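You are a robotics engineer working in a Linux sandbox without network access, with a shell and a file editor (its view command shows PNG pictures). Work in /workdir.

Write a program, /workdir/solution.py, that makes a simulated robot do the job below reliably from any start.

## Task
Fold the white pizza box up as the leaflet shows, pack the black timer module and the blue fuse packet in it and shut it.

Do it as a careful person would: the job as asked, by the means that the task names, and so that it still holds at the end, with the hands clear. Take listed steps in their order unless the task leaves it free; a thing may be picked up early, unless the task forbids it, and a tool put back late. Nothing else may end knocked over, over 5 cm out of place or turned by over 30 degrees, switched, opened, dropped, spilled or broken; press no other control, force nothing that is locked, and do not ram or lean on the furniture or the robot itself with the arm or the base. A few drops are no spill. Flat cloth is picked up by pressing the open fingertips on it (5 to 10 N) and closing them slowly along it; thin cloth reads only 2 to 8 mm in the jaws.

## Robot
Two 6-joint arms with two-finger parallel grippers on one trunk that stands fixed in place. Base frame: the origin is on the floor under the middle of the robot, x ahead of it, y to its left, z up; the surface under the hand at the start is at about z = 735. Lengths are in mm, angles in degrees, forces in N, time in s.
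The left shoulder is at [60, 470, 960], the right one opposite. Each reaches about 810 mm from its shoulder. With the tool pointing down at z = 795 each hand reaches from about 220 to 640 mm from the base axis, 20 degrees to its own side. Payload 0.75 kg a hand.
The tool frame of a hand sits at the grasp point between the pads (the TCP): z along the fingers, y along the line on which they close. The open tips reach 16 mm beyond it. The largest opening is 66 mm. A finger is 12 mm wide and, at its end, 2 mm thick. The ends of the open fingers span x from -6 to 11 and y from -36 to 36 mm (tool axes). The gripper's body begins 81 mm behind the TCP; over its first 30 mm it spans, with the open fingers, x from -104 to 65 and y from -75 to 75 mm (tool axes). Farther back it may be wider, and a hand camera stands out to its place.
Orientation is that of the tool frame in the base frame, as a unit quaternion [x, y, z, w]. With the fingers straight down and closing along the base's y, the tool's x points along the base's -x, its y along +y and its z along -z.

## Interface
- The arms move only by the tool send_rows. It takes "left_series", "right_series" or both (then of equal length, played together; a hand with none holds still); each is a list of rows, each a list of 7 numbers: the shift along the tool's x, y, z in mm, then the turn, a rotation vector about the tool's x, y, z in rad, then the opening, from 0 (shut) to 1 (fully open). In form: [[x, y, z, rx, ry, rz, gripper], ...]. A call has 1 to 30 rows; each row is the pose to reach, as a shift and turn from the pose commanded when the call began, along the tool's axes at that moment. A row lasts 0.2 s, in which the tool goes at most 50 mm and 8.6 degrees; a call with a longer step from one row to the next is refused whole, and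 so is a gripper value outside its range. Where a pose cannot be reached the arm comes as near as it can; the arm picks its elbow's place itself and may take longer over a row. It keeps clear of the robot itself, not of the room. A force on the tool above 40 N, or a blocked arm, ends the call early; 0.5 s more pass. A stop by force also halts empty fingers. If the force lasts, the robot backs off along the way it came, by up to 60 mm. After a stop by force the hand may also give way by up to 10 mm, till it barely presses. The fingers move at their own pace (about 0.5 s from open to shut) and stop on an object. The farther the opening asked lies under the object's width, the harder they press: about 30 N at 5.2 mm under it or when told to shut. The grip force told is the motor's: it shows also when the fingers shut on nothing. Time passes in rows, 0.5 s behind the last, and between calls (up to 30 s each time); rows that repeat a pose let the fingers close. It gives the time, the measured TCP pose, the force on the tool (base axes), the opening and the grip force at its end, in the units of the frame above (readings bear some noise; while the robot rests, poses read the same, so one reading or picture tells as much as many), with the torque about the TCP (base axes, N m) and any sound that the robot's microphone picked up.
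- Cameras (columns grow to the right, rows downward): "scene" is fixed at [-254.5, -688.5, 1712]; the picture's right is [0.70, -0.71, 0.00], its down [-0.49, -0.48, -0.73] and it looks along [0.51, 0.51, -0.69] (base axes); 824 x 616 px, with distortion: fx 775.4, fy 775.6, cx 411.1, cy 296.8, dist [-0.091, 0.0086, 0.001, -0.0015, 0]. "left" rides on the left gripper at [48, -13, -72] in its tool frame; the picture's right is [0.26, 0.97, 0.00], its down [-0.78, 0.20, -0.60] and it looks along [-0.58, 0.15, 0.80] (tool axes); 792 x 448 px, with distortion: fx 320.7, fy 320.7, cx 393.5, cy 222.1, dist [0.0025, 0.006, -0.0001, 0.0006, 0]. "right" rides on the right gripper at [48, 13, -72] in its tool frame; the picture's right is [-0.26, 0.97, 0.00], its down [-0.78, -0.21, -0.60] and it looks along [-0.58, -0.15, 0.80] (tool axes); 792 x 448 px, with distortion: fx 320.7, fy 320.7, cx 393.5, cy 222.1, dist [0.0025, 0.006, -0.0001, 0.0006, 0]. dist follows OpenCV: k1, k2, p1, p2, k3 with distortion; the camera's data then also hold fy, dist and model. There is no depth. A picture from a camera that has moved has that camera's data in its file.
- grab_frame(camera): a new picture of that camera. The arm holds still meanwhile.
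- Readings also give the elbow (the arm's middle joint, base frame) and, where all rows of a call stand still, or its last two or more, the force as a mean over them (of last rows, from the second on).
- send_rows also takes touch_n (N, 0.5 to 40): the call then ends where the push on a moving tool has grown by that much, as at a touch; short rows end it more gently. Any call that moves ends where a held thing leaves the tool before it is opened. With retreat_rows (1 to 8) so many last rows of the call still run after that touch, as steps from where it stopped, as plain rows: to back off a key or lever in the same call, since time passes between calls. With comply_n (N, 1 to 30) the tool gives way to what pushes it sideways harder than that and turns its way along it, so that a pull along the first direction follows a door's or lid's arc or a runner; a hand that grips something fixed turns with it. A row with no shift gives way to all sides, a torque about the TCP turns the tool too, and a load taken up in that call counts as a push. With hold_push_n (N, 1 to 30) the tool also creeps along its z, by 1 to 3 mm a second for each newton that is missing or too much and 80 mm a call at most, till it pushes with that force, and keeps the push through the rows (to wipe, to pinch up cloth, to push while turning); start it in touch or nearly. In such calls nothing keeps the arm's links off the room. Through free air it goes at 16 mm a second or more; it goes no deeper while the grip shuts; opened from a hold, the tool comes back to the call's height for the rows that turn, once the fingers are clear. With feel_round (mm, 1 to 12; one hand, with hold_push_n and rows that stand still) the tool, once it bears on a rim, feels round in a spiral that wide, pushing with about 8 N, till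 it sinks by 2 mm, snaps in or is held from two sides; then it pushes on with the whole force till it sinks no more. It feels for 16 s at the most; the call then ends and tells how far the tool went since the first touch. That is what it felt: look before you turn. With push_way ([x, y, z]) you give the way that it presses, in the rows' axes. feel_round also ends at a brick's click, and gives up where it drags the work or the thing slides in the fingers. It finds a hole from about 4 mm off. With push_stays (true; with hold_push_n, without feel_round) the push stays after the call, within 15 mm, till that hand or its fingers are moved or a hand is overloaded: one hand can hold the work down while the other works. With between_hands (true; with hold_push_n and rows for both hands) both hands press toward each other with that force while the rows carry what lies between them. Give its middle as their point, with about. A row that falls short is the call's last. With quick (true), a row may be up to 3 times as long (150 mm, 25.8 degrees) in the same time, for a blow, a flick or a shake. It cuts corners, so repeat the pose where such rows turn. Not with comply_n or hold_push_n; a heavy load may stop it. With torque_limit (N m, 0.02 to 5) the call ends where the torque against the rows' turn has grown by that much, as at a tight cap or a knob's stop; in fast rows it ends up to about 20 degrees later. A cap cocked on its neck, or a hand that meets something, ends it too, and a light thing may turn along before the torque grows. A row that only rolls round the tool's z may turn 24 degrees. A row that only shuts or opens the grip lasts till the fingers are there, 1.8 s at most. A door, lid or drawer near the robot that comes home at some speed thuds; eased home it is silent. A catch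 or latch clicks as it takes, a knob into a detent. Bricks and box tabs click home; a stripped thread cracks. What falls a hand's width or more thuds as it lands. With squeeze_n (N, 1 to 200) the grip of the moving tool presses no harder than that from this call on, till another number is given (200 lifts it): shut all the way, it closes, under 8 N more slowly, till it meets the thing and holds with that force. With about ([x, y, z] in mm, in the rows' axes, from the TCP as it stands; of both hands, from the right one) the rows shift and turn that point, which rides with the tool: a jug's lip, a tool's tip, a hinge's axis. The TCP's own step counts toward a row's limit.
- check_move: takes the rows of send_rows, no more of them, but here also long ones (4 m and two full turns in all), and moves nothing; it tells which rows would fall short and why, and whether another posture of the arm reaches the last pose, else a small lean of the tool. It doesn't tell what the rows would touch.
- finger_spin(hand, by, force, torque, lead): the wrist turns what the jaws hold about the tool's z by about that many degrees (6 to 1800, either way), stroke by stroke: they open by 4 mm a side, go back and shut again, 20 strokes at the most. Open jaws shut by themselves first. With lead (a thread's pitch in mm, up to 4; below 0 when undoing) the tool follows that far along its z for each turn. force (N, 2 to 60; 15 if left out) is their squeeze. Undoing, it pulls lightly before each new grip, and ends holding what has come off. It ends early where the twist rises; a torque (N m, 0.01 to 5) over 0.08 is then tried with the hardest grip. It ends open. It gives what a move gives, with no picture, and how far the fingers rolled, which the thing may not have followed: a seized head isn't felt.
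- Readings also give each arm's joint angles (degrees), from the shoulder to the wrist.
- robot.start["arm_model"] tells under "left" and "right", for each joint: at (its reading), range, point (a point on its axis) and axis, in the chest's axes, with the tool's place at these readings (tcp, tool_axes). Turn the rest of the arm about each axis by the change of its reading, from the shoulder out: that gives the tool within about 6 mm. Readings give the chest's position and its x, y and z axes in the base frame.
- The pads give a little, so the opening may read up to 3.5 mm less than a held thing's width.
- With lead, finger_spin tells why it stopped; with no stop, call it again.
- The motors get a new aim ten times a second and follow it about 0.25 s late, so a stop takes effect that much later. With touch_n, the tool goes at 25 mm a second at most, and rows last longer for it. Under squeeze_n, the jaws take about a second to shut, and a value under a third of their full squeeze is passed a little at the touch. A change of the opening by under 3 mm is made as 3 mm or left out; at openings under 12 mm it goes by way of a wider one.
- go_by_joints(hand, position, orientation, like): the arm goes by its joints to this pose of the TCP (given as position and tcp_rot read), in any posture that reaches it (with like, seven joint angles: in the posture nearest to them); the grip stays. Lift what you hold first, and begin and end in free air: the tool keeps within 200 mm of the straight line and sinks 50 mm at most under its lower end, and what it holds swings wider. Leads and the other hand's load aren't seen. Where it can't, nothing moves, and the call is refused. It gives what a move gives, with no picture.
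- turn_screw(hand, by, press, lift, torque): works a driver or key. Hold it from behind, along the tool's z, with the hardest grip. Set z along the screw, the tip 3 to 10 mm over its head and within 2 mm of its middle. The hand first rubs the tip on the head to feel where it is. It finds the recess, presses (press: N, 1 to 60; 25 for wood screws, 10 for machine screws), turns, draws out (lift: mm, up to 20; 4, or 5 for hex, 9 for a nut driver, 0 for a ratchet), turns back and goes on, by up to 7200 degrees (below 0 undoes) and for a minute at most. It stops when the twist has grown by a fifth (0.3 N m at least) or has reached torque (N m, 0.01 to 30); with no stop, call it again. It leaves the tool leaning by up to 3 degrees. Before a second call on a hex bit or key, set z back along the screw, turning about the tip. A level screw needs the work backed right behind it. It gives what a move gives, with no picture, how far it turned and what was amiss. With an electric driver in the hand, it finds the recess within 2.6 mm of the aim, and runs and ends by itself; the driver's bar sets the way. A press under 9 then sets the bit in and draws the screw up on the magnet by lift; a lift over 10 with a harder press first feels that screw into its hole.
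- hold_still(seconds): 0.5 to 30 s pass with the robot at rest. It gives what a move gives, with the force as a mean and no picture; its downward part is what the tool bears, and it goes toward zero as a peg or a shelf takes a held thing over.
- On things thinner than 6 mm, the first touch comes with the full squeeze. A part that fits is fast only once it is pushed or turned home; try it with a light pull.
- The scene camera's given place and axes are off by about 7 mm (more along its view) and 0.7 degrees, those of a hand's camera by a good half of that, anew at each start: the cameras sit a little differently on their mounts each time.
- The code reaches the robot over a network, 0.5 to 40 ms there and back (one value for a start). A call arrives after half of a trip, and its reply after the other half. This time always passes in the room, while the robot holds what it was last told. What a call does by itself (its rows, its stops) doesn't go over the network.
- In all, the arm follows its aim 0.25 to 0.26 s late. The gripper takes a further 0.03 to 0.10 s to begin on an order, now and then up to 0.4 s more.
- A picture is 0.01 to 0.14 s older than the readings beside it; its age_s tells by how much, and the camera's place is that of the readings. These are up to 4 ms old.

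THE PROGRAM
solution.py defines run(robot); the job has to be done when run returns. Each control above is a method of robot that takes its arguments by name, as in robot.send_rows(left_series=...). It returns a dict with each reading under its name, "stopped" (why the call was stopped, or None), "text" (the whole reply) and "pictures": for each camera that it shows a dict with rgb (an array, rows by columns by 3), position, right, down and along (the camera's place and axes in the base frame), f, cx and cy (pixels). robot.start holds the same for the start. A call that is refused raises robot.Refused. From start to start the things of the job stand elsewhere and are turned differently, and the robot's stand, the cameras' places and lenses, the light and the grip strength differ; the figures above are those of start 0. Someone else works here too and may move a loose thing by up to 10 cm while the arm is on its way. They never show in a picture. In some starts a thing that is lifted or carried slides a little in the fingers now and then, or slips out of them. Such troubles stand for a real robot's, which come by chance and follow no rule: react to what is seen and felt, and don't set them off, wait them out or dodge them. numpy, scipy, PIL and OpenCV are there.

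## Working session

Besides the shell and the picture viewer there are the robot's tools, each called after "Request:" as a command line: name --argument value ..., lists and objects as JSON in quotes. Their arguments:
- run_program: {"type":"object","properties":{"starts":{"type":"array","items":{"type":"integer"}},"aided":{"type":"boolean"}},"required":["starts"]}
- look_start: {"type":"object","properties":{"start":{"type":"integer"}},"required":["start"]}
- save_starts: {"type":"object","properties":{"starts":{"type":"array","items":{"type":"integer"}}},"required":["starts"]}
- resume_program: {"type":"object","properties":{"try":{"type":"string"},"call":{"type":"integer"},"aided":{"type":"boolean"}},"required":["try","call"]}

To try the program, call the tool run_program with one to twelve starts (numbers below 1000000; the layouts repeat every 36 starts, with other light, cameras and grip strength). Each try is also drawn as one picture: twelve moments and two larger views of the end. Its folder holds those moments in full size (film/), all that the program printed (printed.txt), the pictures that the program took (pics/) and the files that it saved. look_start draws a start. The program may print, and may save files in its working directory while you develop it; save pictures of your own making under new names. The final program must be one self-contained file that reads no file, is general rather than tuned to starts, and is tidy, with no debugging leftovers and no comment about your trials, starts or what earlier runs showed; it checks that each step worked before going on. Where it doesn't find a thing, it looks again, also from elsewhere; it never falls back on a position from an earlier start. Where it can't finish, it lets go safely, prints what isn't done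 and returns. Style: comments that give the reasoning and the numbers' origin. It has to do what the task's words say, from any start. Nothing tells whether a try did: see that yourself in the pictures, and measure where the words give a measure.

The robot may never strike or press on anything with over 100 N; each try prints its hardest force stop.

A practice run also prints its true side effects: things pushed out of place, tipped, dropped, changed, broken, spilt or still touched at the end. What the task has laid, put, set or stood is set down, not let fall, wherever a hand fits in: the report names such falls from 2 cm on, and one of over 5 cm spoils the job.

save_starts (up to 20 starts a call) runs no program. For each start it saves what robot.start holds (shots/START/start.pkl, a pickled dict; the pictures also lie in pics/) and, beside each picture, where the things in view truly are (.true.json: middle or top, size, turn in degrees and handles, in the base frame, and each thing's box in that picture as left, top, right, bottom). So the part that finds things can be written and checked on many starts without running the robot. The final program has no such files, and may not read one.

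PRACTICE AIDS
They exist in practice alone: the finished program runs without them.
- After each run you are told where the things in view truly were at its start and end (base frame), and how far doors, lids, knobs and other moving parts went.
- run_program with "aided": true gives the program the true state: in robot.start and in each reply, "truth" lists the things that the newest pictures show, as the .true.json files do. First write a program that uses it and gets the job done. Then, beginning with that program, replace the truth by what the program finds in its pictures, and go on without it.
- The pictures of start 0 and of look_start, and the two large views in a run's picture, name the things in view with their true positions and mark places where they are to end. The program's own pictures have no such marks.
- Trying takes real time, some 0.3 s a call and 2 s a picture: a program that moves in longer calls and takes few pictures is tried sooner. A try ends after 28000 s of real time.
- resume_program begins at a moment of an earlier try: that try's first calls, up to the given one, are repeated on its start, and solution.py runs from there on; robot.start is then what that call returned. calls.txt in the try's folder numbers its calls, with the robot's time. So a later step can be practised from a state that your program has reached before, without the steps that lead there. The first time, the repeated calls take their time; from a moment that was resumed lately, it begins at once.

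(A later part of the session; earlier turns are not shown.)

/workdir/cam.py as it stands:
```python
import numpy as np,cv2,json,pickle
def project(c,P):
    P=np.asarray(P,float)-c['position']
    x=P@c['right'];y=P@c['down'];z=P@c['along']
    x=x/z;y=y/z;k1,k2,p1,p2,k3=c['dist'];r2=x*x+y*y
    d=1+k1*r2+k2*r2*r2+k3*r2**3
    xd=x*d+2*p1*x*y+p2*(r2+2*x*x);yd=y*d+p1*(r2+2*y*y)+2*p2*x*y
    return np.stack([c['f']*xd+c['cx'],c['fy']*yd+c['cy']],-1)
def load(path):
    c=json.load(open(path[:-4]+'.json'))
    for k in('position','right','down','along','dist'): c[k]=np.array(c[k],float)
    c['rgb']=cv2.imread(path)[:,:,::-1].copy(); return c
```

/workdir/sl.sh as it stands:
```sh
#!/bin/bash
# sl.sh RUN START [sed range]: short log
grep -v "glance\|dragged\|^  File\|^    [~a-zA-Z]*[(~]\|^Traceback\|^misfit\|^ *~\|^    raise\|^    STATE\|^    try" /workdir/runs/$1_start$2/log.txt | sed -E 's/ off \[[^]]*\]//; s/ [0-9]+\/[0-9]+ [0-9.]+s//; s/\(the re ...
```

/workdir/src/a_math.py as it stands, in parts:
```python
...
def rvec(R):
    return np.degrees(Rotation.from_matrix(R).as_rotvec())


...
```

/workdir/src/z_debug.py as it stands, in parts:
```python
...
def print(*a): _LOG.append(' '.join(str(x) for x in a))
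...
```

```bash
cd /workdir && ./py tmp/t20.py 051_start10 484 519 s | cut -c1-230; echo; ./py tmp/t20.py 051_start5 457 487 s | cut -c1-230
```

```text
484 send_ 30/30 t1128 | [  0.8 218.8 136.8] w60 F[ 0.3 -0.1  1.8] | [  0.2 -57.5 137.1] w1 F[1.  0.8 1.8] l1 lf53 llw96 rlw93 ls89 rs90
485 send_ 4/4 t1130 | [  0.7 219.5  95.6] w60 F[-0.5  0.2  1. ] | [  0.1 -58.2  68.2] w1 F[-0.5  0.8  0.5] l1 lf53 llw96 rlw93 ls89 rs90
486 grab_ 0/0 t1130 | [  0.7 219.5  95.6] w60 F[-0.5  0.2  1. ] | [  0.1 -58.2  68.2] w1 F[-0.5  0.8  0.5] l1 lf53 llw96 rlw93 ls89 rs90
487 send_ 0/6 t1132 | [  0.  220.1  94.4] w60 F[-0.2  0.2  0.4] | [ -3.4 -62.3  44.8] w0 F[-2.5 -2.7 18.5] l1 lf53 llw96 rlw93 ls89 rs90
488 grab_ 0/0 t1132 | [  0.  220.1  94.4] w60 F[-0.2  0.2  0.4] | [ -3.4 -62.3  44.8] w0 F[-2.5 -2.7 18.5] l1 lf53 llw96 rlw93 ls89 rs90
489 send_ 3/0 t1133 | [  0.7 197.   75.1] w60 F[-2.2  2.4  1.5] | [ -3.3 -62.2  44.9] w0 F[-2.2 -3.4 19.8] l1 lf53 llw96 rlw93 ls89 rs90
490 send_ 30/0 t1139 | [-2.6 30.7 68.9] w60 F[ 2.6 -4.1  0.8] | [ -2.9 -62.   45.1] w0 F[-1.8 -2.8 20.2] bw91 l59 lf53 llw96 rlw93
491 send_ 3/0 t1140 | [-2.7 42.3 58.3] w60 F[ 2.7 -3.8  0.5] | [ -2.7 -62.2  44.9] w0 F[-1.5 -3.  21. ] bw91 l62 lf53 llw96 rlw93
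492 send_ 0/7 t1142 | [-1.1 43.1 58.9] w60 F[ 0.8 -3.6  0.4] | [ -0.7 -93.6  96. ] w1 F[-0.7  0.2 -2.5] bw91 l62 lf51 llw96 rlw93 rs90
493 send_ 2/0 t1143 | [-1.6 40.7 53.5] w60 F[ 1.4 -3.9  0.6] | [ -0.6 -93.4  96.9] w1 F[-0.9 -0.4 -2.7] bw91 l66 lf51 llw96 rlw93 ls89 rs90
494 send_ 0/2 t1144 | [-1.  41.4 53.1] w60 F[ 2.2 -3.3  1.7] | [ -0.9 -68.8  89.5] w1 F[-2.8 -1.5  0.9] bw90 l66 lf51 llw96 rlw93
495 send_ 2/2 t1145 | [-2.2 38.2 44. ] w60 F[ 0.1 -2.9  4.1] | [ -0.4 -65.3  78.3] w1 F[-0.8 -2.5  1.8] bw90 l74 lf51 llw96 rlw93
496 send_ 2/2 t1146 | [-0.7 38.2 44.3] w60 F[1.1 0.4 3. ] | [ -1.9 -63.1  73.7] w1 F[-2.2 -2.1  2.4] bw91 l75 lf51 llw96 rlw93
497 send_ 2/2 t1147 | [-1.  38.7 44.2] w60 F[-2.8  3.7  2.4] | [ -2.3 -59.5  70.5] w1 F[-2.  -1.9  1.8] bw91 l75 lf51 llw96 rlw93
498 send_ 2/2 t1148 | [-0.9 36.7 45. ] w60 F[-1.1  3.   1.2] | [ -2.1 -56.3  68. ] w1 F[-2.7 -3.8  1.7] bw89 l76 lf54 llw96 rlw93
499 send_ 2/2 t1149 | [-1.6 37.1 44.9] w60 F[ 0.8  3.6 -0.8] | [ -0.7 -53.7  66.9] w0 F[-3.8 -6.1  3.1] bw86 l79 lf60 llw96 rlw93
500 send_ 2/2 t1150 | [-0.6 37.7 44.8] w61 F[-0.1  6.8 -1.1] | [  0.4 -52.3  65.5] w0 F[ -2.7 -10.7   4.4] bw86 l80 lf68 llw96 rlw93
501 send_ 2/2 t1151 | [-0.6 38.3 44.5] w61 F[-1.   8.4  1.5] | [  1.1 -51.5  65.6] w0 F[ -1.8 -14.    6.2] bw86 l80 lf68 llw96 rlw93
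502 send_ 2/2 t1152 | [-0.4 38.5 44.6] w61 F[ 1.   6.4 -2.1] | [  0.9 -51.1  65.6] w0 F[ -1.8 -12.1   4.8] bw86 l80 lf68 llw96 rlw93
503 send_ 2/2 t1153 | [ 0.1 39.1 44.6] w61 F[ 1.6  7.6 -0.8] | [  1.5 -50.2  66.4] w0 F[ -1.1 -13.5   3.8] bw86 l80 lf68 llw95 rlw93
504 send_ 2/2 t1154 | [-0.1 38.8 42.4] w61 F[1.  8.1 9. ] | [  1.4 -51.3  62.9] w0 F[  2.9 -15.5   8.8] bw86 l82 lf64 llw95 rlw93
505 send_ 2/2 t1155 | [-1.1 39.1 41.5] w61 F[-2.1 12.6  6.7] | [ -0.4 -51.6  61. ] w0 F[  4.1 -11.8   6.3] bw86 l83 lf61 llw95 rlw92
506 send_ 2/2 t1156 | [-1.3 39.2 39.2] w61 F[-4.4 17.1 10.7] | [ -1.2 -52.5  57.2] w0 F[  2.2 -18.6  12.6] bw86 l84 lf54 llw94 rlw92
507 send_ 2/2 t1156 | [-0.6 39.2 39.2] w62 F[-4.  17.9  9.3] | [ -0.7 -53.   56.5] w0 F[  0.7 -20.8  14.5] bw86 l85 lf53 llw94 rlw92
508 send_ 2/2 t1157 | [-0.3 39.1 39.5] w62 F[-3.1 17.3  4.5] | [ -0.2 -52.7  56.8] w0 F[  0.  -20.3  15.1] bw86 l85 lf53 llw94 rlw92
509 send_ 2/2 t1158 | [-0.3 38.7 39.9] w62 F[-4.2 17.   5.4] | [ -0.8 -53.5  55.5] w0 F[  3.6 -14.3  10.7] bw86 l85 lf52 llw94 rlw92
510 send_ 2/2 t1159 | [ 0.3 38.9 36.8] w62 F[-3.4 17.8  9.8] | [ -1.1 -53.8  53.4] w0 F[ -1.1 -19.8  18.7] bw86 l87 lf44 llw94 rlw92
511 send_ 2/2 t1160 | [ 0.2 38.7 36.9] w62 F[-3.9 18.  10.6] | [ -1.3 -54.1  53.2] w0 F[  0.2 -20.2  18.1] bw86 l87 lf44 llw94 rlw91
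512 send_ 2/2 t1161 | [ 0.2 38.7 36.9] w62 F[-3.4 17.8 11.6] | [ -1.4 -54.2  52.5] w0 F[  2.  -19.7  18.4] bw86 l87 lf43 llw94 rlw91
513 send_ 2/2 t1162 | [ 0.2 38.7 36.9] w62 F[-2.7 19.2 10.7] | [ -1.4 -54.2  52.5] w0 F[  1.7 -18.8  17.8] bw86 l87 lf43 llw94 rlw91
514 send_ 4/4 t1164 | [ 0.5 39.8 34.7] w64 F[0.6 0.6 5.4] | [ -0.9 -77.2  53.4] w0 F[ 1.7  2.6 -2.8] bw88 l86 lf41 llw94 rlw91
515 send_ 8/0 t1166 | [ 2.4 32.6 30. ] w66 F[ 0.4 -0.3 23.7] | [ -1.3 -77.6  53.1] w0 F[ 2.3  1.6 -2.5] bw90 l87 lf13 llw94 rlw91
516 hold_ 0/0 t1176 | [ 2.7 32.3 30.2] w66 F[ 0.5  0.3 22.5] | [ -1.3 -78.4  53.8] w0 F[ 1.7  1.5 -1.2] bw91 l87 lf12 llw94 rlw91
517 send_ 13/13 t1180 | [ 0.4 48.7 76.8] w64 F[ 1.7 -2.5 -2. ] | [ -0.1 -76.7 112.9] w0 F[-0.8 -0.4 -2.2] bw75 l61 lf34 llw94 rlw91
518 send_ 27/27 t1186 | [-17.8 191.3 329.7] w64 F[ 1.8 -2.9 -0.1] | [-77.9 -68.5 269.8] w66 F[-1.5 -4.  -1.3] bw52 l52 lf34 llw94 rlw91 ls89
519 grab_ 0/0 t1186 | [-17.8 191.3 329.7] w64 F[ 1.8 -2.9 -0.1] | [-77.9 -68.5 269.8] w66 F[-1.5 -4.  -1.3] bw52 l52 lf34 llw94 rlw91 ls89

457 send_ 30/30 t1115 | [  0.5 218.1 141.7] w60 F[-0.5 -0.   1.4] | [  0.3 -58.   67.4] w0 F[0.4 1.1 0.7] l1 lf53 rlw100 ls89 rs90
458 send_ 3/3 t1116 | [  1.  218.1 100.6] w60 F[ 0.6 -1.   1.6] | [  0.5 -57.7  67.1] w0 F[0.9 0.4 1.3] l1 lf53 llw100 rlw100 ls89 rs90
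459 grab_ 0/0 t1116 | [  1.  218.1 100.6] w60 F[ 0.6 -1.   1.6] | [  0.5 -57.7  67.1] w0 F[0.9 0.4 1.3] l1 lf53 llw100 rlw100 ls89 rs90
460 send_ 0/6 t1118 | [  1.  218.1 100.6] w60 F[-0.5 -0.7  1.8] | [ -1.7 -57.8  46. ] w0 F[-1.4 -2.3 21.6] l1 lf53 llw100 rlw100 ls89 rs90
461 grab_ 0/0 t1118 | [  1.  218.1 100.6] w60 F[-0.5 -0.7  1.8] | [ -1.7 -57.8  46. ] w0 F[-1.4 -2.3 21.6] l1 lf53 llw100 rlw100 ls89 rs90
462 send_ 3/0 t1120 | [  1.1 196.7  81.4] w60 F[-1.3  4.1  1.8] | [ -2.2 -57.9  45.7] w0 F[-0.1 -2.7 21.7] l1 lf53 llw100 rlw100 ls89 rs90
463 send_ 30/0 t1126 | [-1.8 33.7 73.6] w60 F[ 1.4 -4.6  0.7] | [ -1.9 -57.6  46. ] w0 F[ 0.3 -1.6 22.9] bw91 l54 lf53 llw100 rlw100 rs90
464 send_ 3/0 t1127 | [-1.5 45.  62.9] w60 F[ 0.7 -4.8  1.2] | [ -1.9 -57.6  46. ] w0 F[-0.4 -1.6 21.8] bw91 l57 lf53 llw100 rlw100 rs90
465 send_ 0/7 t1129 | [-1.6 44.9 63.5] w60 F[ 1.3 -3.5 -0.6] | [  1.2 -91.4  95.8] w0 F[-0.8  0.3 -2. ] bw91 l57 lf53 llw100 rlw100 rs90
466 send_ 2/0 t1130 | [-1.6 41.9 58. ] w60 F[ 1.6 -4.   1. ] | [  0.8 -91.4  95.8] w0 F[-0.1  0.2 -2.3] bw91 l62 lf53 llw100 rlw100 ls89 rs90
467 send_ 0/2 t1131 | [-1.8 42.5 57.4] w60 F[-0.1 -4.7 -0.3] | [  0.5 -61.6  97. ] w0 F[-2.4 -2.   1.2] bw91 l61 lf53 llw100 rlw100 rs90
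468 send_ 0/1 t1132 | [-1.8 42.5 57.4] w60 F[ 0.4 -4.   1.2] | [  0.8 -61.7  96.8] w0 F[ 2.7  1.  -2.4] bw91 l61 lf53 llw100 rlw100 rs90
469 send_ 0/1 t1132 | [-1.8 42.5 57.4] w60 F[ 0.7 -4.   1.1] | [ -1.8 -62.4  98. ] w0 F[ 2.9  1.3 -1.8] bw91 l61 lf53 llw100 rlw100 rs90
470 send_ 0/1 t1133 | [-1.8 42.5 57.4] w60 F[ 0.5 -3.6  0.8] | [ -1.9 -62.1  97.1] w0 F[-2.6 -0.8  0.7] bw91 l61 lf53 llw100 rlw100 rs90
471 send_ 2/2 t1134 | [-0.7 42.2 56.4] w60 F[ 0.1 -2.5 -0.9] | [  0.6 -61.3  86.3] w0 F[-2.3 -0.9  2.1] bw91 l63 lf54 llw100 rlw100 rs90
472 send_ 2/2 t1135 | [ 0.2 41.6 55.5] w60 F[ 1.2 -2.3 -0.9] | [  0.9 -59.1  80.9] w0 F[-2.4 -1.7  2.7] bw90 l64 lf63 llw100 rlw100 rs90
473 send_ 2/2 t1136 | [-1.5 40.3 54.1] w60 F[ 1.7 -2.6  0.9] | [ -0.  -57.4  75.8] w0 F[-1.2 -2.3  2.1] bw90 l66 lf66 llw100 rlw100 rs90
474 send_ 2/2 t1137 | [-2.3 39.5 53.8] w60 F[ 1.4 -0.8  0. ] | [ -0.6 -54.7  71.9] w0 F[-2.2 -4.6  3.1] bw90 l67 lf72 llw100 rlw100 rs90
475 send_ 2/2 t1138 | [-2.7 39.  53.7] w60 F[1.9 2.2 1.8] | [ -1.4 -50.7  68.8] w0 F[-1.5 -4.   3.8] bw91 l66 lf86 llw100 rlw100 rs90
476 send_ 2/2 t1139 | [-1.9 37.8 53. ] w60 F[1.  3.2 3.4] | [ -2.2 -46.5  67.1] w0 F[-2.6 -5.4  3. ] bw91 l66 lf103 llw100 rlw100 rs90
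477 send_ 2/2 t1140 | [-1.9 35.5 51.1] w61 F[-0.9  6.5  6.9] | [ -4.  -46.8  60.4] w0 F[-1.8 -5.   1.8] bw91 l67 lf110 llw100 rlw100 rs90
478 send_ 2/2 t1141 | [-1.8 35.5 50.8] w61 F[-0.9  4.1  7.9] | [ -3.  -46.6  59.9] w0 F[-2.8 -4.2  0.8] bw90 l68 lf111 llw100 rlw100 rs90
479 send_ 2/2 t1142 | [-1.5 35.2 51. ] w61 F[-1.1  3.5  7.6] | [  0.9 -47.4  60. ] w0 F[-2.2 -3.7  0.2] bw91 l68 lf111 llw100 rlw100 rs90
480 send_ 2/2 t1143 | [-1.6 35.7 47.6] w60 F[-1.   3.4  6.4] | [  1.  -47.8  55.1] w0 F[ 0.  -2.1  1.5] bw90 l70 lf111 llw100 rlw100 rs90
481 send_ 2/2 t1144 | [-1.6 37.6 40.9] w64 F[0.3 1.4 2.9] | [  0.6 -50.6  47.1] w0 F[ 0.2 -2.   1.6] bw86 l82 lf94 llw100 rlw100 rs90
482 send_ 4/4 t1145 | [-1.7 38.7 39.4] w64 F[ 1.4 -1.7  3.2] | [ -1.6 -75.3  53.6] w0 F[ 3.5  1.5 -2.9] bw86 l84 lf92 llw100 rlw100 rs90
483 send_ 8/0 t1147 | [-1.3 39.1 26.2] w65 F[-0.9 -0.  20. ] | [ -2.7 -75.7  53.6] w0 F[ 2.3  1.  -2.2] bw91 l93 lf88 llw100 rlw99 rs90
484 hold_ 0/0 t1158 | [-1.3 39.1 26.2] w65 F[-0.4  0.4 18.9] | [ -3.  -76.5  54.3] w0 F[ 1.3  0.5 -1.5] bw90 l93 lf87 llw100 rlw99 rs90
485 send_ 13/13 t1161 | [ 0.6 49.4 80.9] w64 F[ 1.7 -2.7 -2. ] | [ -1.3 -75.1 115.2] w0 F[ 0.8  0.1 -2.6] bw87 l95 lf85 llw100 rlw99 rs90
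486 send_ 21/21 t1166 | [ 55.  206.5 332.5] w64 F[-0.5 -0.5 -1.4] | [-108.3  -28.1  209. ] w66 F[-1.6 -3.1 -1.3] bw87 l95 lf85 llw100 rlw99 ls90
487 grab_ 0/0 t1166 | [ 55.  206.5 332.5] w64 F[-0.5 -0.5 -1.4] | [-108.3  -28.1  209. ] w66 F[-1.6 -3.1 -1.3] bw87 l95 lf85 llw100 rlw99 ls90
```

```bash
cd /workdir && cat runs/051_start2/printed.txt | head; tail -5 runs/051_start2/calls.txt | cut -c1-300; ls runs/051_start10/pics | tail -40 | tr '\n' ' '; ls runs/051_start10/film
```

```text
376 866.2 s send_rows
377 872.8 s send_rows
378 874.1 s send_rows
379 874.1 s grab_frame
380 874.2 s grab_frame
573_right.json 573_right.png 575_right.json 575_right.png 577_left.json 577_left.png 604_left.json 604_left.png 605_right.json 605_right.png 607_right.json 607_right.png 609_left.json 609_left.png 644_left.json 644_left.png 645_right.json 645_right.png 647_right.json 647_right.png 649_left.json 649_left.png 679_left.json 679_left.png 680_right.json 680_right.png 683_right.json 683_right.png 691_left.json 691_left.png 692_right.json 692_right.png 694_right.json 694_right.png 696_left.json 696_left.png 724_left.json 724_left.png 725_right.json 725_right.png 00_0s.png
01_47s.png
02_84s.png
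03_156s.png
04_234s.png
05_342s.png
06_479s.png
07_666s.png
08_872s.png
09_1091s.png
10_1274s.png
11_1460s.png
```

```bash
cd /workdir && f(){ ./py tmp/t20.py 051_start$1 $2 $3 s | sed 's/send_ //; s/ ls[0-9]*//; s/ rs[0-9]*//; s/  */ /g; s/\[ /[/g' | cut -c1-200; echo; }; f 28 540 560; f 6 547 561; f 8 556 567
```

```text
540 2/0 t1256 | [-1.7 45.8 63. ] w60 F[2.8 -3.4 1.1] | [0.8 -54.8 46.9] w0 F[-1.3 -1.8 20.5] bw91 l57 lf52 llw92 rlw98
541 0/7 t1258 | [-1.9 46.1 63.4] w60 F[1.4 -2.5 1.8] | [2.9 -88.6 97.4] w0 F[-0.5 0.1 -2.5] bw91 l57 lf52 llw92 rlw98
542 2/0 t1259 | [-2.4 43.5 59.7] w60 F[1.5 -1.5 1.7] | [3.3 -88.5 97.6] w0 F[-0.5 -0.5 -1.9] bw91 l59 lf52 llw92 rlw98
543 0/2 t1260 | [-2.6 43.3 58.8] w60 F[0.7 -2.9 2.3] | [1.6 -57.8 104. ] w0 F[-2.7 -1.3 0.2] bw91 l60 lf52 llw92 rlw98
544 0/1 t1260 | [-1.7 43.8 58.8] w60 F[2.3 -3.6 2.1] | [2. -58.4 102.9] w0 F[0.7 1. 0.6] bw91 l60 lf52 llw92 rlw98
545 2/2 t1261 | [-2.6 45.1 58.2] w60 F[-1.2 2. -0.6] | [2.3 -58.6 91.5] w0 F[0.5 -0. 2.2] bw91 l60 lf54 llw92 rlw98
546 2/2 t1262 | [-2.9 43.5 57. ] w60 F[0.9 -3.2 -0.6] | [1.5 -57.3 83.1] w0 F[0.6 -1. 2.1] bw90 l63 lf61 llw92 rlw98
547 2/2 t1263 | [-3.8 41.4 57.5] w60 F[1.7 -0.4 3.2] | [0.9 -54.2 78.3] w0 F[-2.2 -4.2 2.9] bw91 l64 lf65 llw92 rlw98
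548 2/2 t1264 | [-3.4 40.7 57.2] w60 F[0.8 3.2 6.5] | [1.3 -51.8 72.7] w0 F[-1.8 -4.3 3.1] bw91 l65 lf77 llw92 rlw98
549 2/2 t1265 | [-3.4 39.9 57.2] w60 F[0.2 5.5 12.2] | [2. -48.9 69. ] w0 F[-1.5 -5.7 3.3] bw91 l66 lf90 llw92 rlw98
550 2/2 t1266 | [-1.6 37.6 58.8] w60 F[0.2 5.5 9. ] | [-0. -42.2 67.2] w0 F[-2.2 -5.5 1.4] bw91 l61 lf111 llw92 rlw98
551 2/2 t1267 | [-1.2 37.3 59.3] w60 F[-1.7 4.4 11.6] | [0.5 -43.7 64.2] w0 F[-2.2 -3.4 1.4] bw91 l61 lf111 llw92 rlw98
552 2/2 t1268 | [-0.8 35.7 58.5] w60 F[-3.3 6.7 17. ] | [1.9 -44.7 61.5] w0 F[-0. -2. 2.1] bw91 l60 lf109 llw92 rlw98
553 2/2 t1269 | [0.2 34.8 52.9] w64 F[-0.7 2.2 10.4] | [1.2 -48.9 51. ] w0 F[1.7 -1.8 -1.5] bw90 l67 lf103 llw92 rlw98
554 2/2 t1270 | [-0.8 33.9 52.3] w64 F[-0.7 3.4 8.8] | [1.7 -49.6 50.2] w0 F[-0.1 -3.4 -4.2] bw90 l66 lf103 llw92 rlw98
555 2/2 t1271 | [-0.1 34.1 53.2] w64 F[-1. 6.1 8.8] | [1.7 -48.5 52. ] w0 F[-0.5 -4.7 -6.4] bw91 l65 lf106 llw92 rlw98
556 2/2 t1272 | [0.4 32.2 52.7] w64 F[-1.6 5. 12.1] | [1.4 -46.1 49.5] w0 F[-2.1 -5.2 -1.4] bw90 l66 lf113 llw92 rlw98
557 4/4 t1273 | [-1.9 39.6 39.3] w63 F[1.3 -2.4 3.3] | [1.2 -73.6 52.7] w0 F[2.1 2.3 -2.7] bw86 l84 lf57 llw92 rlw98
558 8/0 t1275 | [-1.9 37. 30.6] w66 F[-0. -0.7 19.8] | [0.9 -73.8 53. ] w0 F[2. 2.1 -2.4] bw90 l87 lf12 llw92 rlw98
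559 hold_ 0/0 t1286 | [-1.7 37.1 30.3] w66 F[0.1 -1.4 21. ] | [0.5 -73.7 54.3] w0 F[1.2 1.1 -1.2] bw90 l87 lf10 llw92 rlw98
560 13/13 t1289 | [-0.5 52.3 81.7] w66 F[2.4 -1.6 -0.6] | [2.6 -73.1 113.8] w0 F[-1.4 1. -1.7] bw73 l60 lf36 llw92 rlw97

547 0/3 t1259 | [3.2 -55.5 46.4] w0 F[-0.8 -0. 21.2] | [2.4 44.2 63. ] w61 F[-0.6 -3.4 1.8] bw91 l59 lf49 llw96 rlw98
548 7/0 t1261 | [1.2 -92.8 94.1] w0 F[-3. -0.8 -3. ] | [0.3 47. 62.7] w61 F[0.3 -2.7 -0.7] bw83 l39 lf49 llw96 rlw98
549 0/2 t1262 | [1.2 -93.6 94.9] w0 F[-2.8 -0.4 -3.1] | [1. 44.7 57.7] w61 F[-0.7 -1.1 1. ] bw83 l40 lf49 llw96 rlw98
550 2/0 t1263 | [-1.1 -74.1 101.2] w0 F[-0.8 -3.8 -1.4] | [-2. 45.1 57. ] w61 F[-0.2 -0.8 1.3] bw91 l52 lf49 llw96 rlw98
551 1/0 t1264 | [-2. -71.4 103.2] w0 F[5.6 -3.8 2.5] | [-1.9 46. 55.7] w60 F[-1.3 -0.4 -0.1] bw91 l55 lf49 llw96 rlw98
552 1/0 t1264 | [-2.4 -69.4 104.4] w0 F[3.1 -4.8 1.3] | [-1.9 46. 55.7] w60 F[-0.1 -0. -0.2] bw91 l57 lf49 llw96 rlw98
553 1/0 t1265 | [-1. -66.7 103.9] w0 F[-1.7 -4. 3.1] | [-1.6 46.5 55.3] w60 F[0.2 1.1 -0.7] bw91 l59 lf49 llw96 rlw98
554 2/2 t1266 | [0.3 -63.1 92.1] w0 F[-0.2 -5.7 3.3] | [-1.6 47.5 55.6] w60 F[0. 4.5 0.2] bw91 l68 lf49 llw96 rlw98
555 2/2 t1267 | [0.8 -63.2 90.3] w0 F[-0.2 -6.8 4.1] | [-1.7 45.7 57.9] w60 F[0.8 5.8 1.2] bw91 l68 lf49 llw96 rlw98
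556 2/2 t1268 | [2.1 -64.7 80.1] w0 F[2. -12.1 4.4] | [-2.8 44.5 56.7] w60 F[-1.6 3.6 3.6] bw91 l66 lf54 llw96 rlw98
557 2/2 t1269 | [2.1 -64.3 80.8] w0 F[2.9 -11.1 -2.1] | [-2.3 43.6 57.3] w59 F[-1.2 13.7 4.1] bw91 l66 lf54 llw96 rlw98
558 2/2 t1270 | [1. -65.8 76.8] w0 F[7.2 -15.8 5. ] | [-3.4 42.1 57.4] w59 F[-2.4 8.8 4.8] bw91 l66 lf56 llw96 rlw98
559 2/2 t1271 | [0.1 -65.2 76.6] w0 F[4.9 -18.1 1.3] | [-4. 42. 57.3] w58 F[-1.1 15.6 5.1] bw91 l66 lf56 llw96 rlw98
560 9/9 t1273 | [13.6 -63.8 146.4] w14 F[-0.4 -0.8 -3.4] | [-5.1 53. 130.5] w66 F[0.5 2.5 -1.1] bw82 l50 lf50 llw96 rlw98
561 30/30 t1280 | [75.7 -84.5 270.9] w66 F[-3.4 0.7 1. ] | [-17.9 91. 237.3] w66 F[-0.5 -1. -2.2] bw49 l34 lf44 llw95 rlw98

556 30/0 t1266 | [-2.3 27.2 78.6] w60 F[1.2 -4.6 0.3] | [-4.5 -58.5 46.2] w0 F[-0.4 -0. 19. ] bw91 l56 lf52 llw92 rlw96
557 4/0 t1267 | [-3.6 41.9 63.8] w60 F[0.8 -5.1 0.4] | [-4.5 -58.5 46.2] w0 F[-1.1 0.6 18.5] bw91 l60 lf52 llw92 rlw96
558 0/7 t1269 | [-0.8 43.3 62.7] w60 F[1. -1.7 -0.3] | [-2.6 -96.2 92.3] w0 F[-0.9 -0.4 -2.9] bw83 l40 lf52 llw92 rlw96
559 2/0 t1270 | [-1.7 43.3 55.1] w60 F[1.4 -2.6 0.1] | [-2.5 -96.2 92.7] w0 F[-0. -1.3 -3.9] bw83 l41 lf52 llw92 rlw96
560 0/2 t1271 | [1. 44.5 53.7] w60 F[1.9 -0.9 -0.4] | [0.3 -81.2 94. ] w0 F[3.2 -4. -1.6] bw91 l50 lf52 llw92 rlw96
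561 0/1 t1272 | [2. 45.3 53.1] w59 F[2.3 1.4 -0.6] | [0.5 -78.3 96.9] w0 F[-1.4 -5.4 -2.1] bw91 l53 lf52 llw92 rlw96
562 0/1 t1273 | [1.7 46.2 52.5] w59 F[0.4 1.1 -1.8] | [1. -75.2 97.7] w0 F[-3.3 -5.8 0.8] bw91 l57 lf52 llw92 rlw96
563 0/1 t1273 | [1.7 46.2 52.5] w59 F[1.2 0.8 -1.1] | [1.7 -73.4 96.8] w0 F[-4.6 -5.3 2.2] bw91 l59 lf52 llw92 rlw96
564 2/2 t1274 | [3.7 46. 49.5] w59 F[1.3 1.8 2. ] | [3.8 -72.2 87.5] w0 F[-0.7 -9.1 5.3] bw91 l67 lf54 llw92 rlw96
565 2/2 t1275 | [2.6 43.2 51.7] w59 F[0.5 6.4 0.5] | [2.6 -73.8 84.4] w0 F[1.6 -9.3 3.6] bw91 l66 lf55 llw92 rlw96
566 9/9 t1278 | [5.9 52.5 130.7] w66 F[-0.7 1.6 -1.4] | [-12.3 -74. 152.8] w14 F[-0.2 -1.3 -4.1] bw81 l48 lf53 llw92 rlw96
567 30/30 t1284 | [96.9 142.3 271. ] w66 F[-0.8 -1. -1.1] | [-82.3 -55.2 210.4] w66 F[4.2 0.9 0.6] bw48 l32 lf48 llw92 rlw96
```

```bash
cd /workdir && ./sl.sh 051 3 2>/dev/null | tail -32 | cut -c1-210
```

```text
-- stage 1 done,robot 366 s,real 694 s
STEP ear back ear- 7 ['left',(-1,15,90),[((50,-100),180,15,90)]]
 look 170 si-=83 fe-=85 be-=87 si+=82 fe+=85 |[391.8 2.2 -90.3] 
STEP ear back ear+ 7 ['right',(1,15,135),[((-50,-100),0,15,-90)]]
 look 185 si-=83 fe-=85 be-=87 si+=81 fe+=85 be+=88 |[393.4 3.3 -89.3] 
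-- stage 2 done,robot 445 s,real 866 s
STEP tip front 12 ['right',(1,1,0),[((0,-88),60,15,-90)]]
 look 204 fr=19 si-=83 fe-=85 be-=87 si+=81 fe+=85 be+=88 |[390.2 2.3 -89. ] si--6 
goal [380. -20. -50.] 2
slide [-10.2 -21.3 39.1] 21 ((-1,-1,0),) left
 look 217 fr=19 si-=82 fe-=85 be-=87 si+=81 fe+=85 be+=88 |[379.5 -20.9 -49.9] 
STEP roll front 2 ['right',(20,1,30),[((-20,30),0,15,90),(-72,25,-1,0)]]
 [stopped] 228 stopped in row 15 (right hand): the held thing left the tool; the commanded pose is now the measured one
 [stopped] 229 stopped (right hand): the held thing left the tool; the commanded pose is now the measured one
 [key] 242 heard click,click
 look 247 fr=89 to=80 in=99 si-=89 fe-=90 be-=87 si+=89 fe+=90 be+=88 |[382.4 -19.8 -49.7] to+3 in-3 
-- stage 3 done,robot 581 s,real 1123 s
goal [480. -20. 60.] 11
slide [ 97.5 -0.2 109.6] 4 ((-1,-1,15),) right
 look 261 fr=89 to=80 in=99 si-=89 fe-=90 be-=87 si+=89 fe+=90 be+=88 |[482.3 -17.7 59.7] to+3 in-3 
STEP tip flap 11 ['right',(-1,-1,0),[((0,238),180,27,0)]]
 look 278 fr=89 to=80 in=99 fl=5 si-=89 fe-=90 be-=87 si+=89 fe+=90 be+=88 |[482.7 -17.5 59.8] to+3 in-3 
STEP tip flap 10 ['right',(-1,1,0),[((0,238),180,15,0)]]
 look 295 fr=89 to=80 in=99 fl=5 si-=89 fe-=90 be-=87 si+=89 fe+=90 be+=88 |[484.2 -16.5 60.1] to+3 in-3 
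STEP tip flap 8 ['right',(-1,-1,0),[((0,238),180,27,0)]]
 look 312 fr=89 to=80 in=99 fl=5 si-=89 fe-=90 be-=87 si+=89 fe+=90 be+=88 |[484.8 -16. 60.2] to+3 in-3 
STEP tip flap 8 ['right',(-1,-1,-15),[((0,238),180,40,0)]]
 look 329 fr=89 to=80 in=99 fl=6 si-=89 fe-=90 be-=87 si+=89 fe+=90 be+=88 |[485.7 -19.8 60.4] to+3 in-3 
STEP tip flap 8 ['right',(-1,1,0),[((0,238),150,15,0)]]
 look 346 fr=89 to=80 in=99 fl=7 si-=89 fe-=90 be-=87 si+=89 fe+=90 be+=88 |[487.4 -20.1 60.9] to+3 in-3 
<run_path>.Trouble: this step did not work: tip flap
```

```bash
cd /workdir && f(){ ./py tmp/t20.py 051_start$1 $2 $3 s | sed 's/send_ //; s/ ls[0-9]*//; s/ rs[0-9]*//; s/  */ /g; s/\[ /[/g' | cut -c1-200; echo; }; f 3 264 278; ./sl.sh 051 28 | grep -A1 'tip flap' | cut -c1-200; ./sl.sh 051 7 | grep -A1 'flap' | grep -v '^--' | cut -c1-200; ./py - <<'E'
import pickle,glob
for s in (3,7,28,8,9):
    st=pickle.load(open(f'/workdir/runs/051_start{s}/state.pkl','rb'));print(s,st['room']['line'])
E
```

```text
264 14/14 t622 | [-12. 220.9 52.8] w0 F[0.6 1.5 1.8] | [-92.2 27.5 61.2] w30 F[0.4 -0.6 1.3] bw-0 l0 lf0 llw1 rlw1
265 grab_ 0/0 t622 | [-12. 220.9 52.8] w0 F[0.6 1.5 1.8] | [-92.2 27.5 61.2] w30 F[0.4 -0.6 1.3] bw-0 l0 lf0 llw1 rlw1
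266 6/0 t624 | [-8.2 227.6 15. ] w0 F[0.1 -0.5 1. ] | [-92.2 27.5 61.2] w30 F[-0.1 0.8 0.7] bw-0 l0 lf0 llw1 rlw1
267 grab_ 0/0 t624 | [-8.2 227.6 15. ] w0 F[0.1 -0.5 1. ] | [-92.2 27.5 61.2] w30 F[-0.1 0.8 0.7] bw-0 l0 lf0 llw1 rlw1
268 0/4 t625 | [-8.2 227.6 15. ] w0 F[-0.2 0.6 0.7] | [-92.6 27.7 25.3] w30 F[1. -0.3 1.3] bw-0 l0 lf0 llw1 rlw1
269 0/1 t626 | [-7.9 228.3 14.6] w0 F[-0.1 0.8 0.1] | [-92.8 26.5 22.5] w30 F[-5.5 1.3 0.5] bw-0 l0 lf0 llw1 rlw1
270 0/1 t627 | [-7.9 228.3 14.6] w0 F[0.1 -0.8 1.2] | [-93.9 27.1 22.1] w30 F[5.3 -0.7 -2.4] bw-0 l0 lf0 llw1 rlw1
271 0/1 t627 | [-7.9 228.3 14.6] w0 F[-0. 0.2 1.2] | [-92.8 26.8 25.7] w30 F[-0.4 -0.5 -2.3] bw-0 l0 lf0 llw1 rlw1
272 0/3 t630 | [-7.8 228.6 13.9] w0 F[-0.5 0.4 0.3] | [-90.8 25.5 29.4] w2 F[0.2 -1. 0.9] bw0 l0 lf0 llw1 rlw1
273 0/11 t633 | [-7.3 228.6 13.9] w0 F[1.4 1.2 6.3] | [-91.7 87.1 152.3] w2 F[-5.5 -1.3 -0.7] bw2 l4 lf17 llw1 rlw1
274 hold_ 0/0 t636 | [-7.3 228.6 13.9] w0 F[1.3 -0.8 4.2] | [-91.6 87.9 152.2] w2 F[-5.6 -1.4 0.1] bw2 l4 lf17 llw1 rlw1
275 0/5 t638 | [-7.3 228.6 13.9] w0 F[-0.2 0.1 0.9] | [-92.9 43. 85.4] w2 F[1. 0.9 1. ] bw2 l2 lf6 llw1 rlw1
276 5/0 t640 | [-11.7 219.6 94.6] w0 F[-1.5 -2.5 -2.2] | [-92.5 43.5 84.9] w2 F[1. -0.2 0.8] bw2 l2 lf6 llw1 rlw1
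277 0/9 t642 | [-11.4 219.8 95.1] w0 F[-0.3 -1.3 -2. ] | [-90.9 24.7 71. ] w28 F[0.5 0.4 -1.6] bw-0 l0 lf5 llw1 rlw1
278 18/18 t646 | [100.4 129.9 305.2] w66 F[0.4 -0.7 -1.5] | [-159. 47.5 270.3] w66 F[4. -1.3 1. ] bw-0 llw1 rlw1

STEP tip flap 13 ['right',(-1,-1,0),[((0,238),210,15,-90)]]
 look 336 fr=89 to=82 in=97 fl=18 si-=89 fe-=90 be-=89 si+=89 fe+=90 be+=89 |[500.9 -60.8 60.5] li+3 
STEP tip flap 11 ['right',(-1,-1,0),[((0,238),180,27,0)]]
 look 287 fr=89 to=80 in=99 si-=89 fe-=90 be-=89 si+=89 fe+=90 be+=88 |[478.5 -20. 60.4] to+3 in-3 
STEP tip flap 11 ['right',(-1,1,0),[((0,238),150,15,0)]]
 look 301 fr=89 to=80 in=99 fl=6 si-=89 fe-=90 be-=89 si+=89 fe+=90 be+=88 |[476.4 -18.9 61.5] to+3 in-3 
STEP tip flap 9 ['right',(-1,-1,0),[((0,238),150,27,0)]]
 look 317 fr=89 to=80 in=99 fl=7 si-=89 fe-=90 be-=89 si+=89 fe+=90 be+=88 |[473. -18.2 62.2] to+3 in-3 
STEP fold flap 9 ['right',(1,0),[((40,130),150,40,-90)]]
 look 344 fr=89 to=80 in=99 fl=7 si-=89 fe-=90 be-=89 si+=89 fe+=90 be+=88 |[532.3 74.6 119.8] to+3 in-3 
STEP tip flap 11 ['left',(1,1,0),[((0,238),300,15,90)]]
 look 361 fr=89 to=80 in=99 fl=20 si-=89 fe-=90 be-=89 si+=90 fe+=90 be+=88 |[531.5 71.2 119.4] to+3 in-3 
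STEP fold flap 6 ['right',(-1,0),[((40,130),150,40,-90)]]
 look 373 fr=89 to=80 in=99 fl=20 si-=89 fe-=90 be-=89 si+=90 fe+=90 be+=88 |[541. 76.7 119.4] to+3 in-3 
STEP fold flap 3 ['right',(-1,30),[((40,130),150,27,-90)]]
 look 387 fr=89 to=80 in=99 fl=21 si-=89 fe-=90 be-=89 si+=90 fe+=90 be+=88 |[572.5 93.1 119.4] to+3 in-3 
STEP fold flap 3 ['right',(1,0),[((40,130),150,40,-90)]]
 look 413 fr=89 to=80 in=99 fl=21 si-=89 fe-=90 be-=89 si+=90 fe+=90 be+=88 |[535.3 82.3 119.8] to+3 in-3 
STEP fold flap 2 ['left',(-1,-15),[((-40,130),330,40,90)]]
Trying again: the box is no longer where it was
<run_path>.Trouble: this step did not work: fold flap

3 [-6.66313331e-03  2.69790230e+02]
7 [-4.46098693e-05  2.64038943e+02]
28 [8.73560538e-03 2.21174715e+02]
8 [6.49643146e-03 3.21908157e+02]
9 [  0. 264.]
```

```bash
cd /workdir && cat > tmp/t30.py <<'E'
from lib import *
import sys
run,a,b,h=sys.argv[1],int(sys.argv[2]),int(sys.argv[3]),sys.argv[4]
d=glob.glob(f'/workdir/runs/{run}*')[0];rec=pickle.load(open(d+'/rec.pkl','rb'))
sent=None;reply={}
for i,(k,kw,r) in enumerate(rec):
    n=i+1;reply={**reply,**r}
    if k=='go_by_joints' and kw['hand']==h: sent=np.array(kw['position']),Rotation.from_quat(kw['orientation']).as_matrix()
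    if k=='send_rows' and h+'_series' in kw:
        row=kw[h+'_series'][-1];p,R=sent;sent=p+R@row[:3],R@Rotation.from_rotvec(row[3:6]).as_matrix()
    if a<=n<=b and k!='grab_frame':
        print(n,k[:5],len(kw.get(h+'_series',[])),'q',np.array(reply[h+'_joint angles']),'sent-read',sent[0]-reply[h+'_position'],rvec(sent[1]@Rotation.from_quat(reply[h+'_tcp_rot']).as_matrix().T), 'read',np.array(reply[h+'_position']))
E
./py tmp/t30.py 051_start3 256 284 left; ./py -c "
import pickle,numpy as np
np.set_printoptions(precision=1,suppress=True,linewidth=200)
for s in (3,7): print(pickle.load(open(f'/workdir/runs/051_start{s}/state.pkl','rb'))['cal'])"
```

```text
256 send_ 0 q [ 19.7 -19.4   0.  120.    4.3  74.8  17.1] sent-read [-2.6  0.6 -3.1] [3.8 1.9 0.3] read [ 307.3  366.3 1009.3]
257 send_ 0 q [ 19.6 -19.5   0.  120.    4.3  74.8  17. ] sent-read [-2.2  0.5 -2.9] [3.8 1.9 0.3] read [ 306.9  366.4 1009.1]
258 send_ 0 q [ 19.6 -19.5   0.  120.1   4.3  74.8  17. ] sent-read [-2.1  0.4 -2.9] [3.8 1.9 0.3] read [ 306.8  366.5 1009.1]
259 send_ 0 q [ 19.6 -19.5   0.  120.1   4.3  74.8  17. ] sent-read [-2.1  0.3 -2.8] [3.8 1.9 0.3] read [ 306.8  366.6 1009. ]
260 send_ 30 q [ 39.7   7.2   0.   84.7   2.3  69.2 -82.5] sent-read [  2.7  -6.3 -18.9] [3.  1.9 0. ] read [ 410.2  169.4 1052.1]
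261 send_ 5 q [ 43.3  12.1   0.   78.    1.9  69.3 -82.4] sent-read [  2.9  -6.6 -22.1] [2.8 2.1 0.2] read [ 413.   128.4 1052.9]
264 send_ 14 q [  47.8   27.6    0.   109.8   46.    38.1 -110.6] sent-read [-10.9  11.9 -23. ] [3.3 2.7 0.2] read [288.7  85.5 803.9]
266 send_ 6 q [  47.8   32.6    0.   110.2   48.8   35.3 -115.2] sent-read [-12.2  16.5 -21.6] [3.8 3.  0.6] read [285.3  92.3 765.9]
268 send_ 0 q [  47.8   32.6    0.   110.2   48.8   35.3 -115.1] sent-read [-12.1  16.2 -21.4] [3.7 3.1 0.6] read [285.2  92.6 765.7]
269 send_ 0 q [  47.8   32.6    0.   110.3   48.8   35.3 -115.1] sent-read [-12.   16.1 -21.2] [3.7 3.1 0.6] read [285.1  92.7 765.5]
270 send_ 0 q [  47.8   32.6    0.   110.3   48.8   35.3 -115.1] sent-read [-12.   16.  -21.1] [3.7 3.  0.6] read [285.1  92.8 765.4]
271 send_ 0 q [  47.8   32.6    0.   110.3   48.8   35.3 -115.1] sent-read [-11.7  15.9 -20.7] [3.7 3.  0.6] read [284.8  92.9 765. ]
272 send_ 0 q [  47.8   32.7    0.   110.3   48.8   35.3 -115.1] sent-read [-11.5  15.6 -20.4] [3.7 2.9 0.5] read [284.6  93.2 764.7]
273 send_ 0 q [  47.7   32.7    0.   110.3   48.8   35.4 -115.1] sent-read [-11.4  15.4 -20.3] [3.6 2.9 0.5] read [284.5  93.4 764.6]
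274 hold_ 0 q [  47.7   32.7    0.   110.3   48.8   35.4 -115.1] sent-read [-11.4  15.4 -20.5] [3.7 2.8 0.5] read [284.5  93.4 764.8]
275 send_ 0 q [  47.7   32.7    0.   110.3   48.8   35.4 -115.1] sent-read [-11.6  15.2 -20.5] [3.6 2.9 0.5] read [284.7  93.6 764.8]
276 send_ 5 q [  47.7   21.9    0.   109.3   41.8   42.  -104.9] sent-read [ -4.9   6.8 -13.1] [2.6 2.1 0.4] read [289.2  85.3 846.1]
277 send_ 0 q [  47.7   21.8    0.   109.3   41.6   42.1 -104.7] sent-read [ -4.7   6.5 -13.3] [2.6 2.1 0.3] read [289.   85.6 846.3]
278 send_ 18 q [ 42.7  11.7   0.   78.1   2.3  69.7 -82.2] sent-read [  2.3  -5.3 -13. ] [2.5 1.1 0.4] read [ 414.8  132.8 1055.9]
281 send_ 21 q [ 53.7  27.4   0.  106.   23.9  37.7 -86. ] sent-read [-10.5  12.9 -23. ] [3.5 2.6 0.3] read [284.5  80.5 803.3]
283 send_ 6 q [ 53.3  31.8   0.  106.8  25.1  34.8 -88.3] sent-read [-12.4  15.5 -23.6] [3.8 2.9 0.3] read [283.2  89.8 767.3]
[array([ 0.1, -0.5,  0.2, -1. ,  0.2,  1.6, -0.2,  2.1,  1.8,  0.1,  0. , -0.1, -0. ,  0.1,  0.4,  0.2,  0.3]), array([-0. , -0.5,  0. ,  1.2, -0.8,  0.2, -4.6, -1.1,  5.5, -0.4,  0. ,  0. ,  0. , -0.1, -0.6,  0. ,  0.3])]
[array([-0.2,  0.2, -0. ,  0.7,  0.8, -0.1, -3.4,  7.4,  2.7, -0.2, -0.4, -0.1, -0.5,  1.6,  1.4,  0.1, -0.2]), array([-0.8,  0. ,  0.4,  2.9,  0.4, -3.5,  1. , -0.7, -0.8,  0.6, -0.4, -0.1,  0.2, -1.4, -1.2,  0.3, -0.2])]
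```

```bash
cd /workdir && ./py tmp/t30.py 051_start3 222 256 left | sed 's/  */ /g' | cut -c1-150; ./py - <<'E'
import pickle
rec=pickle.load(open('/workdir/runs/051_start3/rec.pkl','rb'))
for n in range(227,236):
    k,kw,r=rec[n-1];print(n,k,kw.get('hand'),{a:b for a,b in r.items() if not a.startswith(('left','right','chest','truth'))})
E
```

```text
223 send_ 6 q [ 55. 47.8 0. 77.1 -1.4 40.5 -84.2] sent-read [ -8. 12.4 -23.8] [2.4 1.9 0.4] read [383. 14.2 753. ]
225 send_ 0 q [ 55. 47.8 0. 77.1 -1.5 40.5 -84.2] sent-read [ -8.1 12.4 -23.8] [2.4 1.9 0.4] read [383.1 14.2 753. ]
226 send_ 0 q [ 55. 47.8 0. 77.1 -1.5 40.4 -84.2] sent-read [ -8.1 12.5 -23.7] [2.4 1.9 0.4] read [383.1 14.1 752.9]
227 send_ 0 q [ 54.9 47.7 0. 77.2 -1.6 40.3 -84.1] sent-read [ -9.6 11.5 -23.7] [2.5 2. 0.3] read [384.6 15.1 752.9]
228 send_ 0 q [ 54.9 47.7 0. 77.2 -1.5 40.2 -84.1] sent-read [ -9.6 12. -24.2] [2.6 2.1 0.3] read [384.6 14.6 753.4]
229 go_by 0 q [ 54.9 47.7 0. 77.2 -1.5 39.9 -84.1] sent-read [ -9.9 13.2 -24.4] [3. 2.2 0.3] read [384.9 13.4 753.6]
230 go_by 0 q [ 54.9 47.7 0. 77.2 -1.5 39.8 -84.1] sent-read [ -9.9 13.1 -24.3] [3. 2.2 0.3] read [384.9 13.5 753.5]
231 send_ 0 q [ 54.9 47.7 0. 77.3 -1.5 39.8 -84.1] sent-read [ -9.8 13. -24.2] [3. 2.2 0.3] read [384.8 13.6 753.4]
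232 send_ 0 q [ 54.9 47.7 0. 77.3 -1.5 39.8 -84.1] sent-read [ -9.8 13. -24.1] [3. 2.2 0.3] read [384.8 13.6 753.3]
233 send_ 30 q [55.2 24.3 0. 97.4 -3.8 33.4 27. ] sent-read [ -4.8 5.8 -16.9] [2.3 1.7 0.5] read [360.9 49.6 870.3]
234 send_ 16 q [ 66.7 29.6 0. 97.3 -18.8 25.3 121.5] sent-read [ -3.2 7.6 -25.4] [2.4 2.3 0.7] read [297.3 -11.6 838.9]
235 send_ 1 q [ 66.7 30.1 0. 97.7 -19.1 24.9 121.7] sent-read [ -6.4 13.1 -29. ] [3.7 2.8 0.5] read [296.8 -8.8 831.9]
236 send_ 1 q [ 66.6 30.6 0. 98.4 -18.9 25.1 121.7] sent-read [ -6.7 12.8 -27.6] [3.6 2.8 0.3] read [294.2 -2.7 822.5]
237 send_ 1 q [ 66.6 31. 0. 98.3 -18.3 25.9 121.3] sent-read [ -4.6 7.5 -24. ] [ 2.9 2.4 -0. ] read [293.2 -0.8 818.9]
238 send_ 6 q [ 66.7 32.7 0. 99.3 -19. 25.9 121.9] sent-read [-13.1 27.4 -47. ] [6.3 4.3 1. ] read [289.5 10.1 797.8]
239 send_ 0 q [ 66.7 32.8 0. 99.3 -19.2 25.9 121.9] sent-read [-13.2 27.4 -46.9] [6.3 4.3 1.1] read [289.6 10.1 797.7]
240 send_ 0 q [ 66.7 32.8 0. 99.3 -19.3 25.9 122. ] sent-read [-13.4 27.2 -46.6] [6.3 4.4 1.1] read [289.8 10.3 797.4]
241 send_ 0 q [ 66.6 33. 0. 99.3 -19.3 25.9 122. ] sent-read [-13.9 26.9 -45.2] [6.2 4.3 1.1] read [290.3 10.6 796. ]
242 send_ 0 q [ 66.6 33. 0. 99.2 -19.3 25.8 122. ] sent-read [-14. 26.9 -44.9] [6.2 4.3 1. ] read [290.4 10.6 795.7]
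243 send_ 0 q [ 66.6 33. 0. 99.3 -19.3 25.9 122. ] sent-read [-13.8 26.8 -45. ] [6.2 4.3 1. ] read [290.2 10.7 795.8]
244 send_ 4 q [ 67.3 25. 0. 102.5 -17.4 27.7 120.5] sent-read [ -8.3 5.2 -14.2] [ 2.5 2.1 -0.1] read [280.4 14.7 846.3]
245 send_ 0 q [ 67.3 24.9 0. 102.6 -17.4 27.7 120.5] sent-read [ -8. 4.7 -14.1] [ 2.5 2.1 -0.1] read [280.1 15.2 846.2]
246 send_ 30 q [56.1 9.5 0. 85.3 -2.2 73.7 52.6] sent-read [ 2.3 -1.9 -9.7] [2.3 1.8 0. ] read [ 315. 103. 1025.]
247 send_ 4 q [54.5 7.5 0. 83.2 1. 83.6 37.7] sent-read [ 4.1 -2.3 -8.7] [2.3 1.7 0.4] read [ 299.9 127.7 1047.4]
250 send_ 10 q [ 19.7 -19.4 0. 119.8 4.3 74.8 17.1] sent-read [-3.1 0.9 -3.4] [3.8 2. 0.3] read [ 307.8 366. 1009.6]
252 send_ 0 q [ 19.7 -19.4 0. 119.9 4.3 74.8 17.1] sent-read [-2.9 0.8 -3.3] [3.8 2. 0.3] read [ 307.6 366.1 1009.5]
253 send_ 0 q [ 19.7 -19.4 0. 119.9 4.3 74.8 17.1] sent-read [-2.9 0.8 -3.2] [3.8 2. 0.3] read [ 307.6 366.1 1009.4]
254 send_ 0 q [ 19.7 -19.4 0. 119.9 4.3 74.8 17.1] sent-read [-2.8 0.7 -3.2] [3.8 1.9 0.3] read [ 307.5 366.2 1009.4]
255 send_ 0 q [ 19.7 -19.4 0. 119.9 4.3 74.8 17.1] sent-read [-2.8 0.7 -3.2] [3.8 1.9 0.3] read [ 307.5 366.2 1009.4]
256 send_ 0 q [ 19.7 -19.4 0. 120. 4.3 74.8 17.1] sent-read [-2.6 0.6 -3.1] [3.8 1.9 0.3] read [ 307.3 366.3 1009.3]
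227 send_rows None {'stopped': None, 'time_s': 538.6}
228 send_rows None {'stopped': 'stopped in row 15 (right hand): the held thing left the tool; the commanded pose is now the measured one', 'time_s': 543.0, 'stopped in row 15 (right hand)': 'the held thing left the tool; the commanded pose is now the measured one'}
229 go_by_joints left {'stopped': 'stopped (right hand): the held thing left the tool; the commanded pose is now the measured one', 'time_s': 543.8, 'stopped (right hand)': 'the held thing left the tool; the commanded pose is now the measured one'}
230 go_by_joints right {'stopped': None, 'time_s': 545.0}
231 send_rows None {'stopped': None, 'time_s': 547.0}
232 send_rows None {'stopped': None, 'time_s': 547.9}
233 send_rows None {'stopped': None, 'time_s': 554.5}
234 send_rows None {'stopped': None, 'time_s': 558.3}
235 send_rows None {'stopped': None, 'time_s': 559.0}
```

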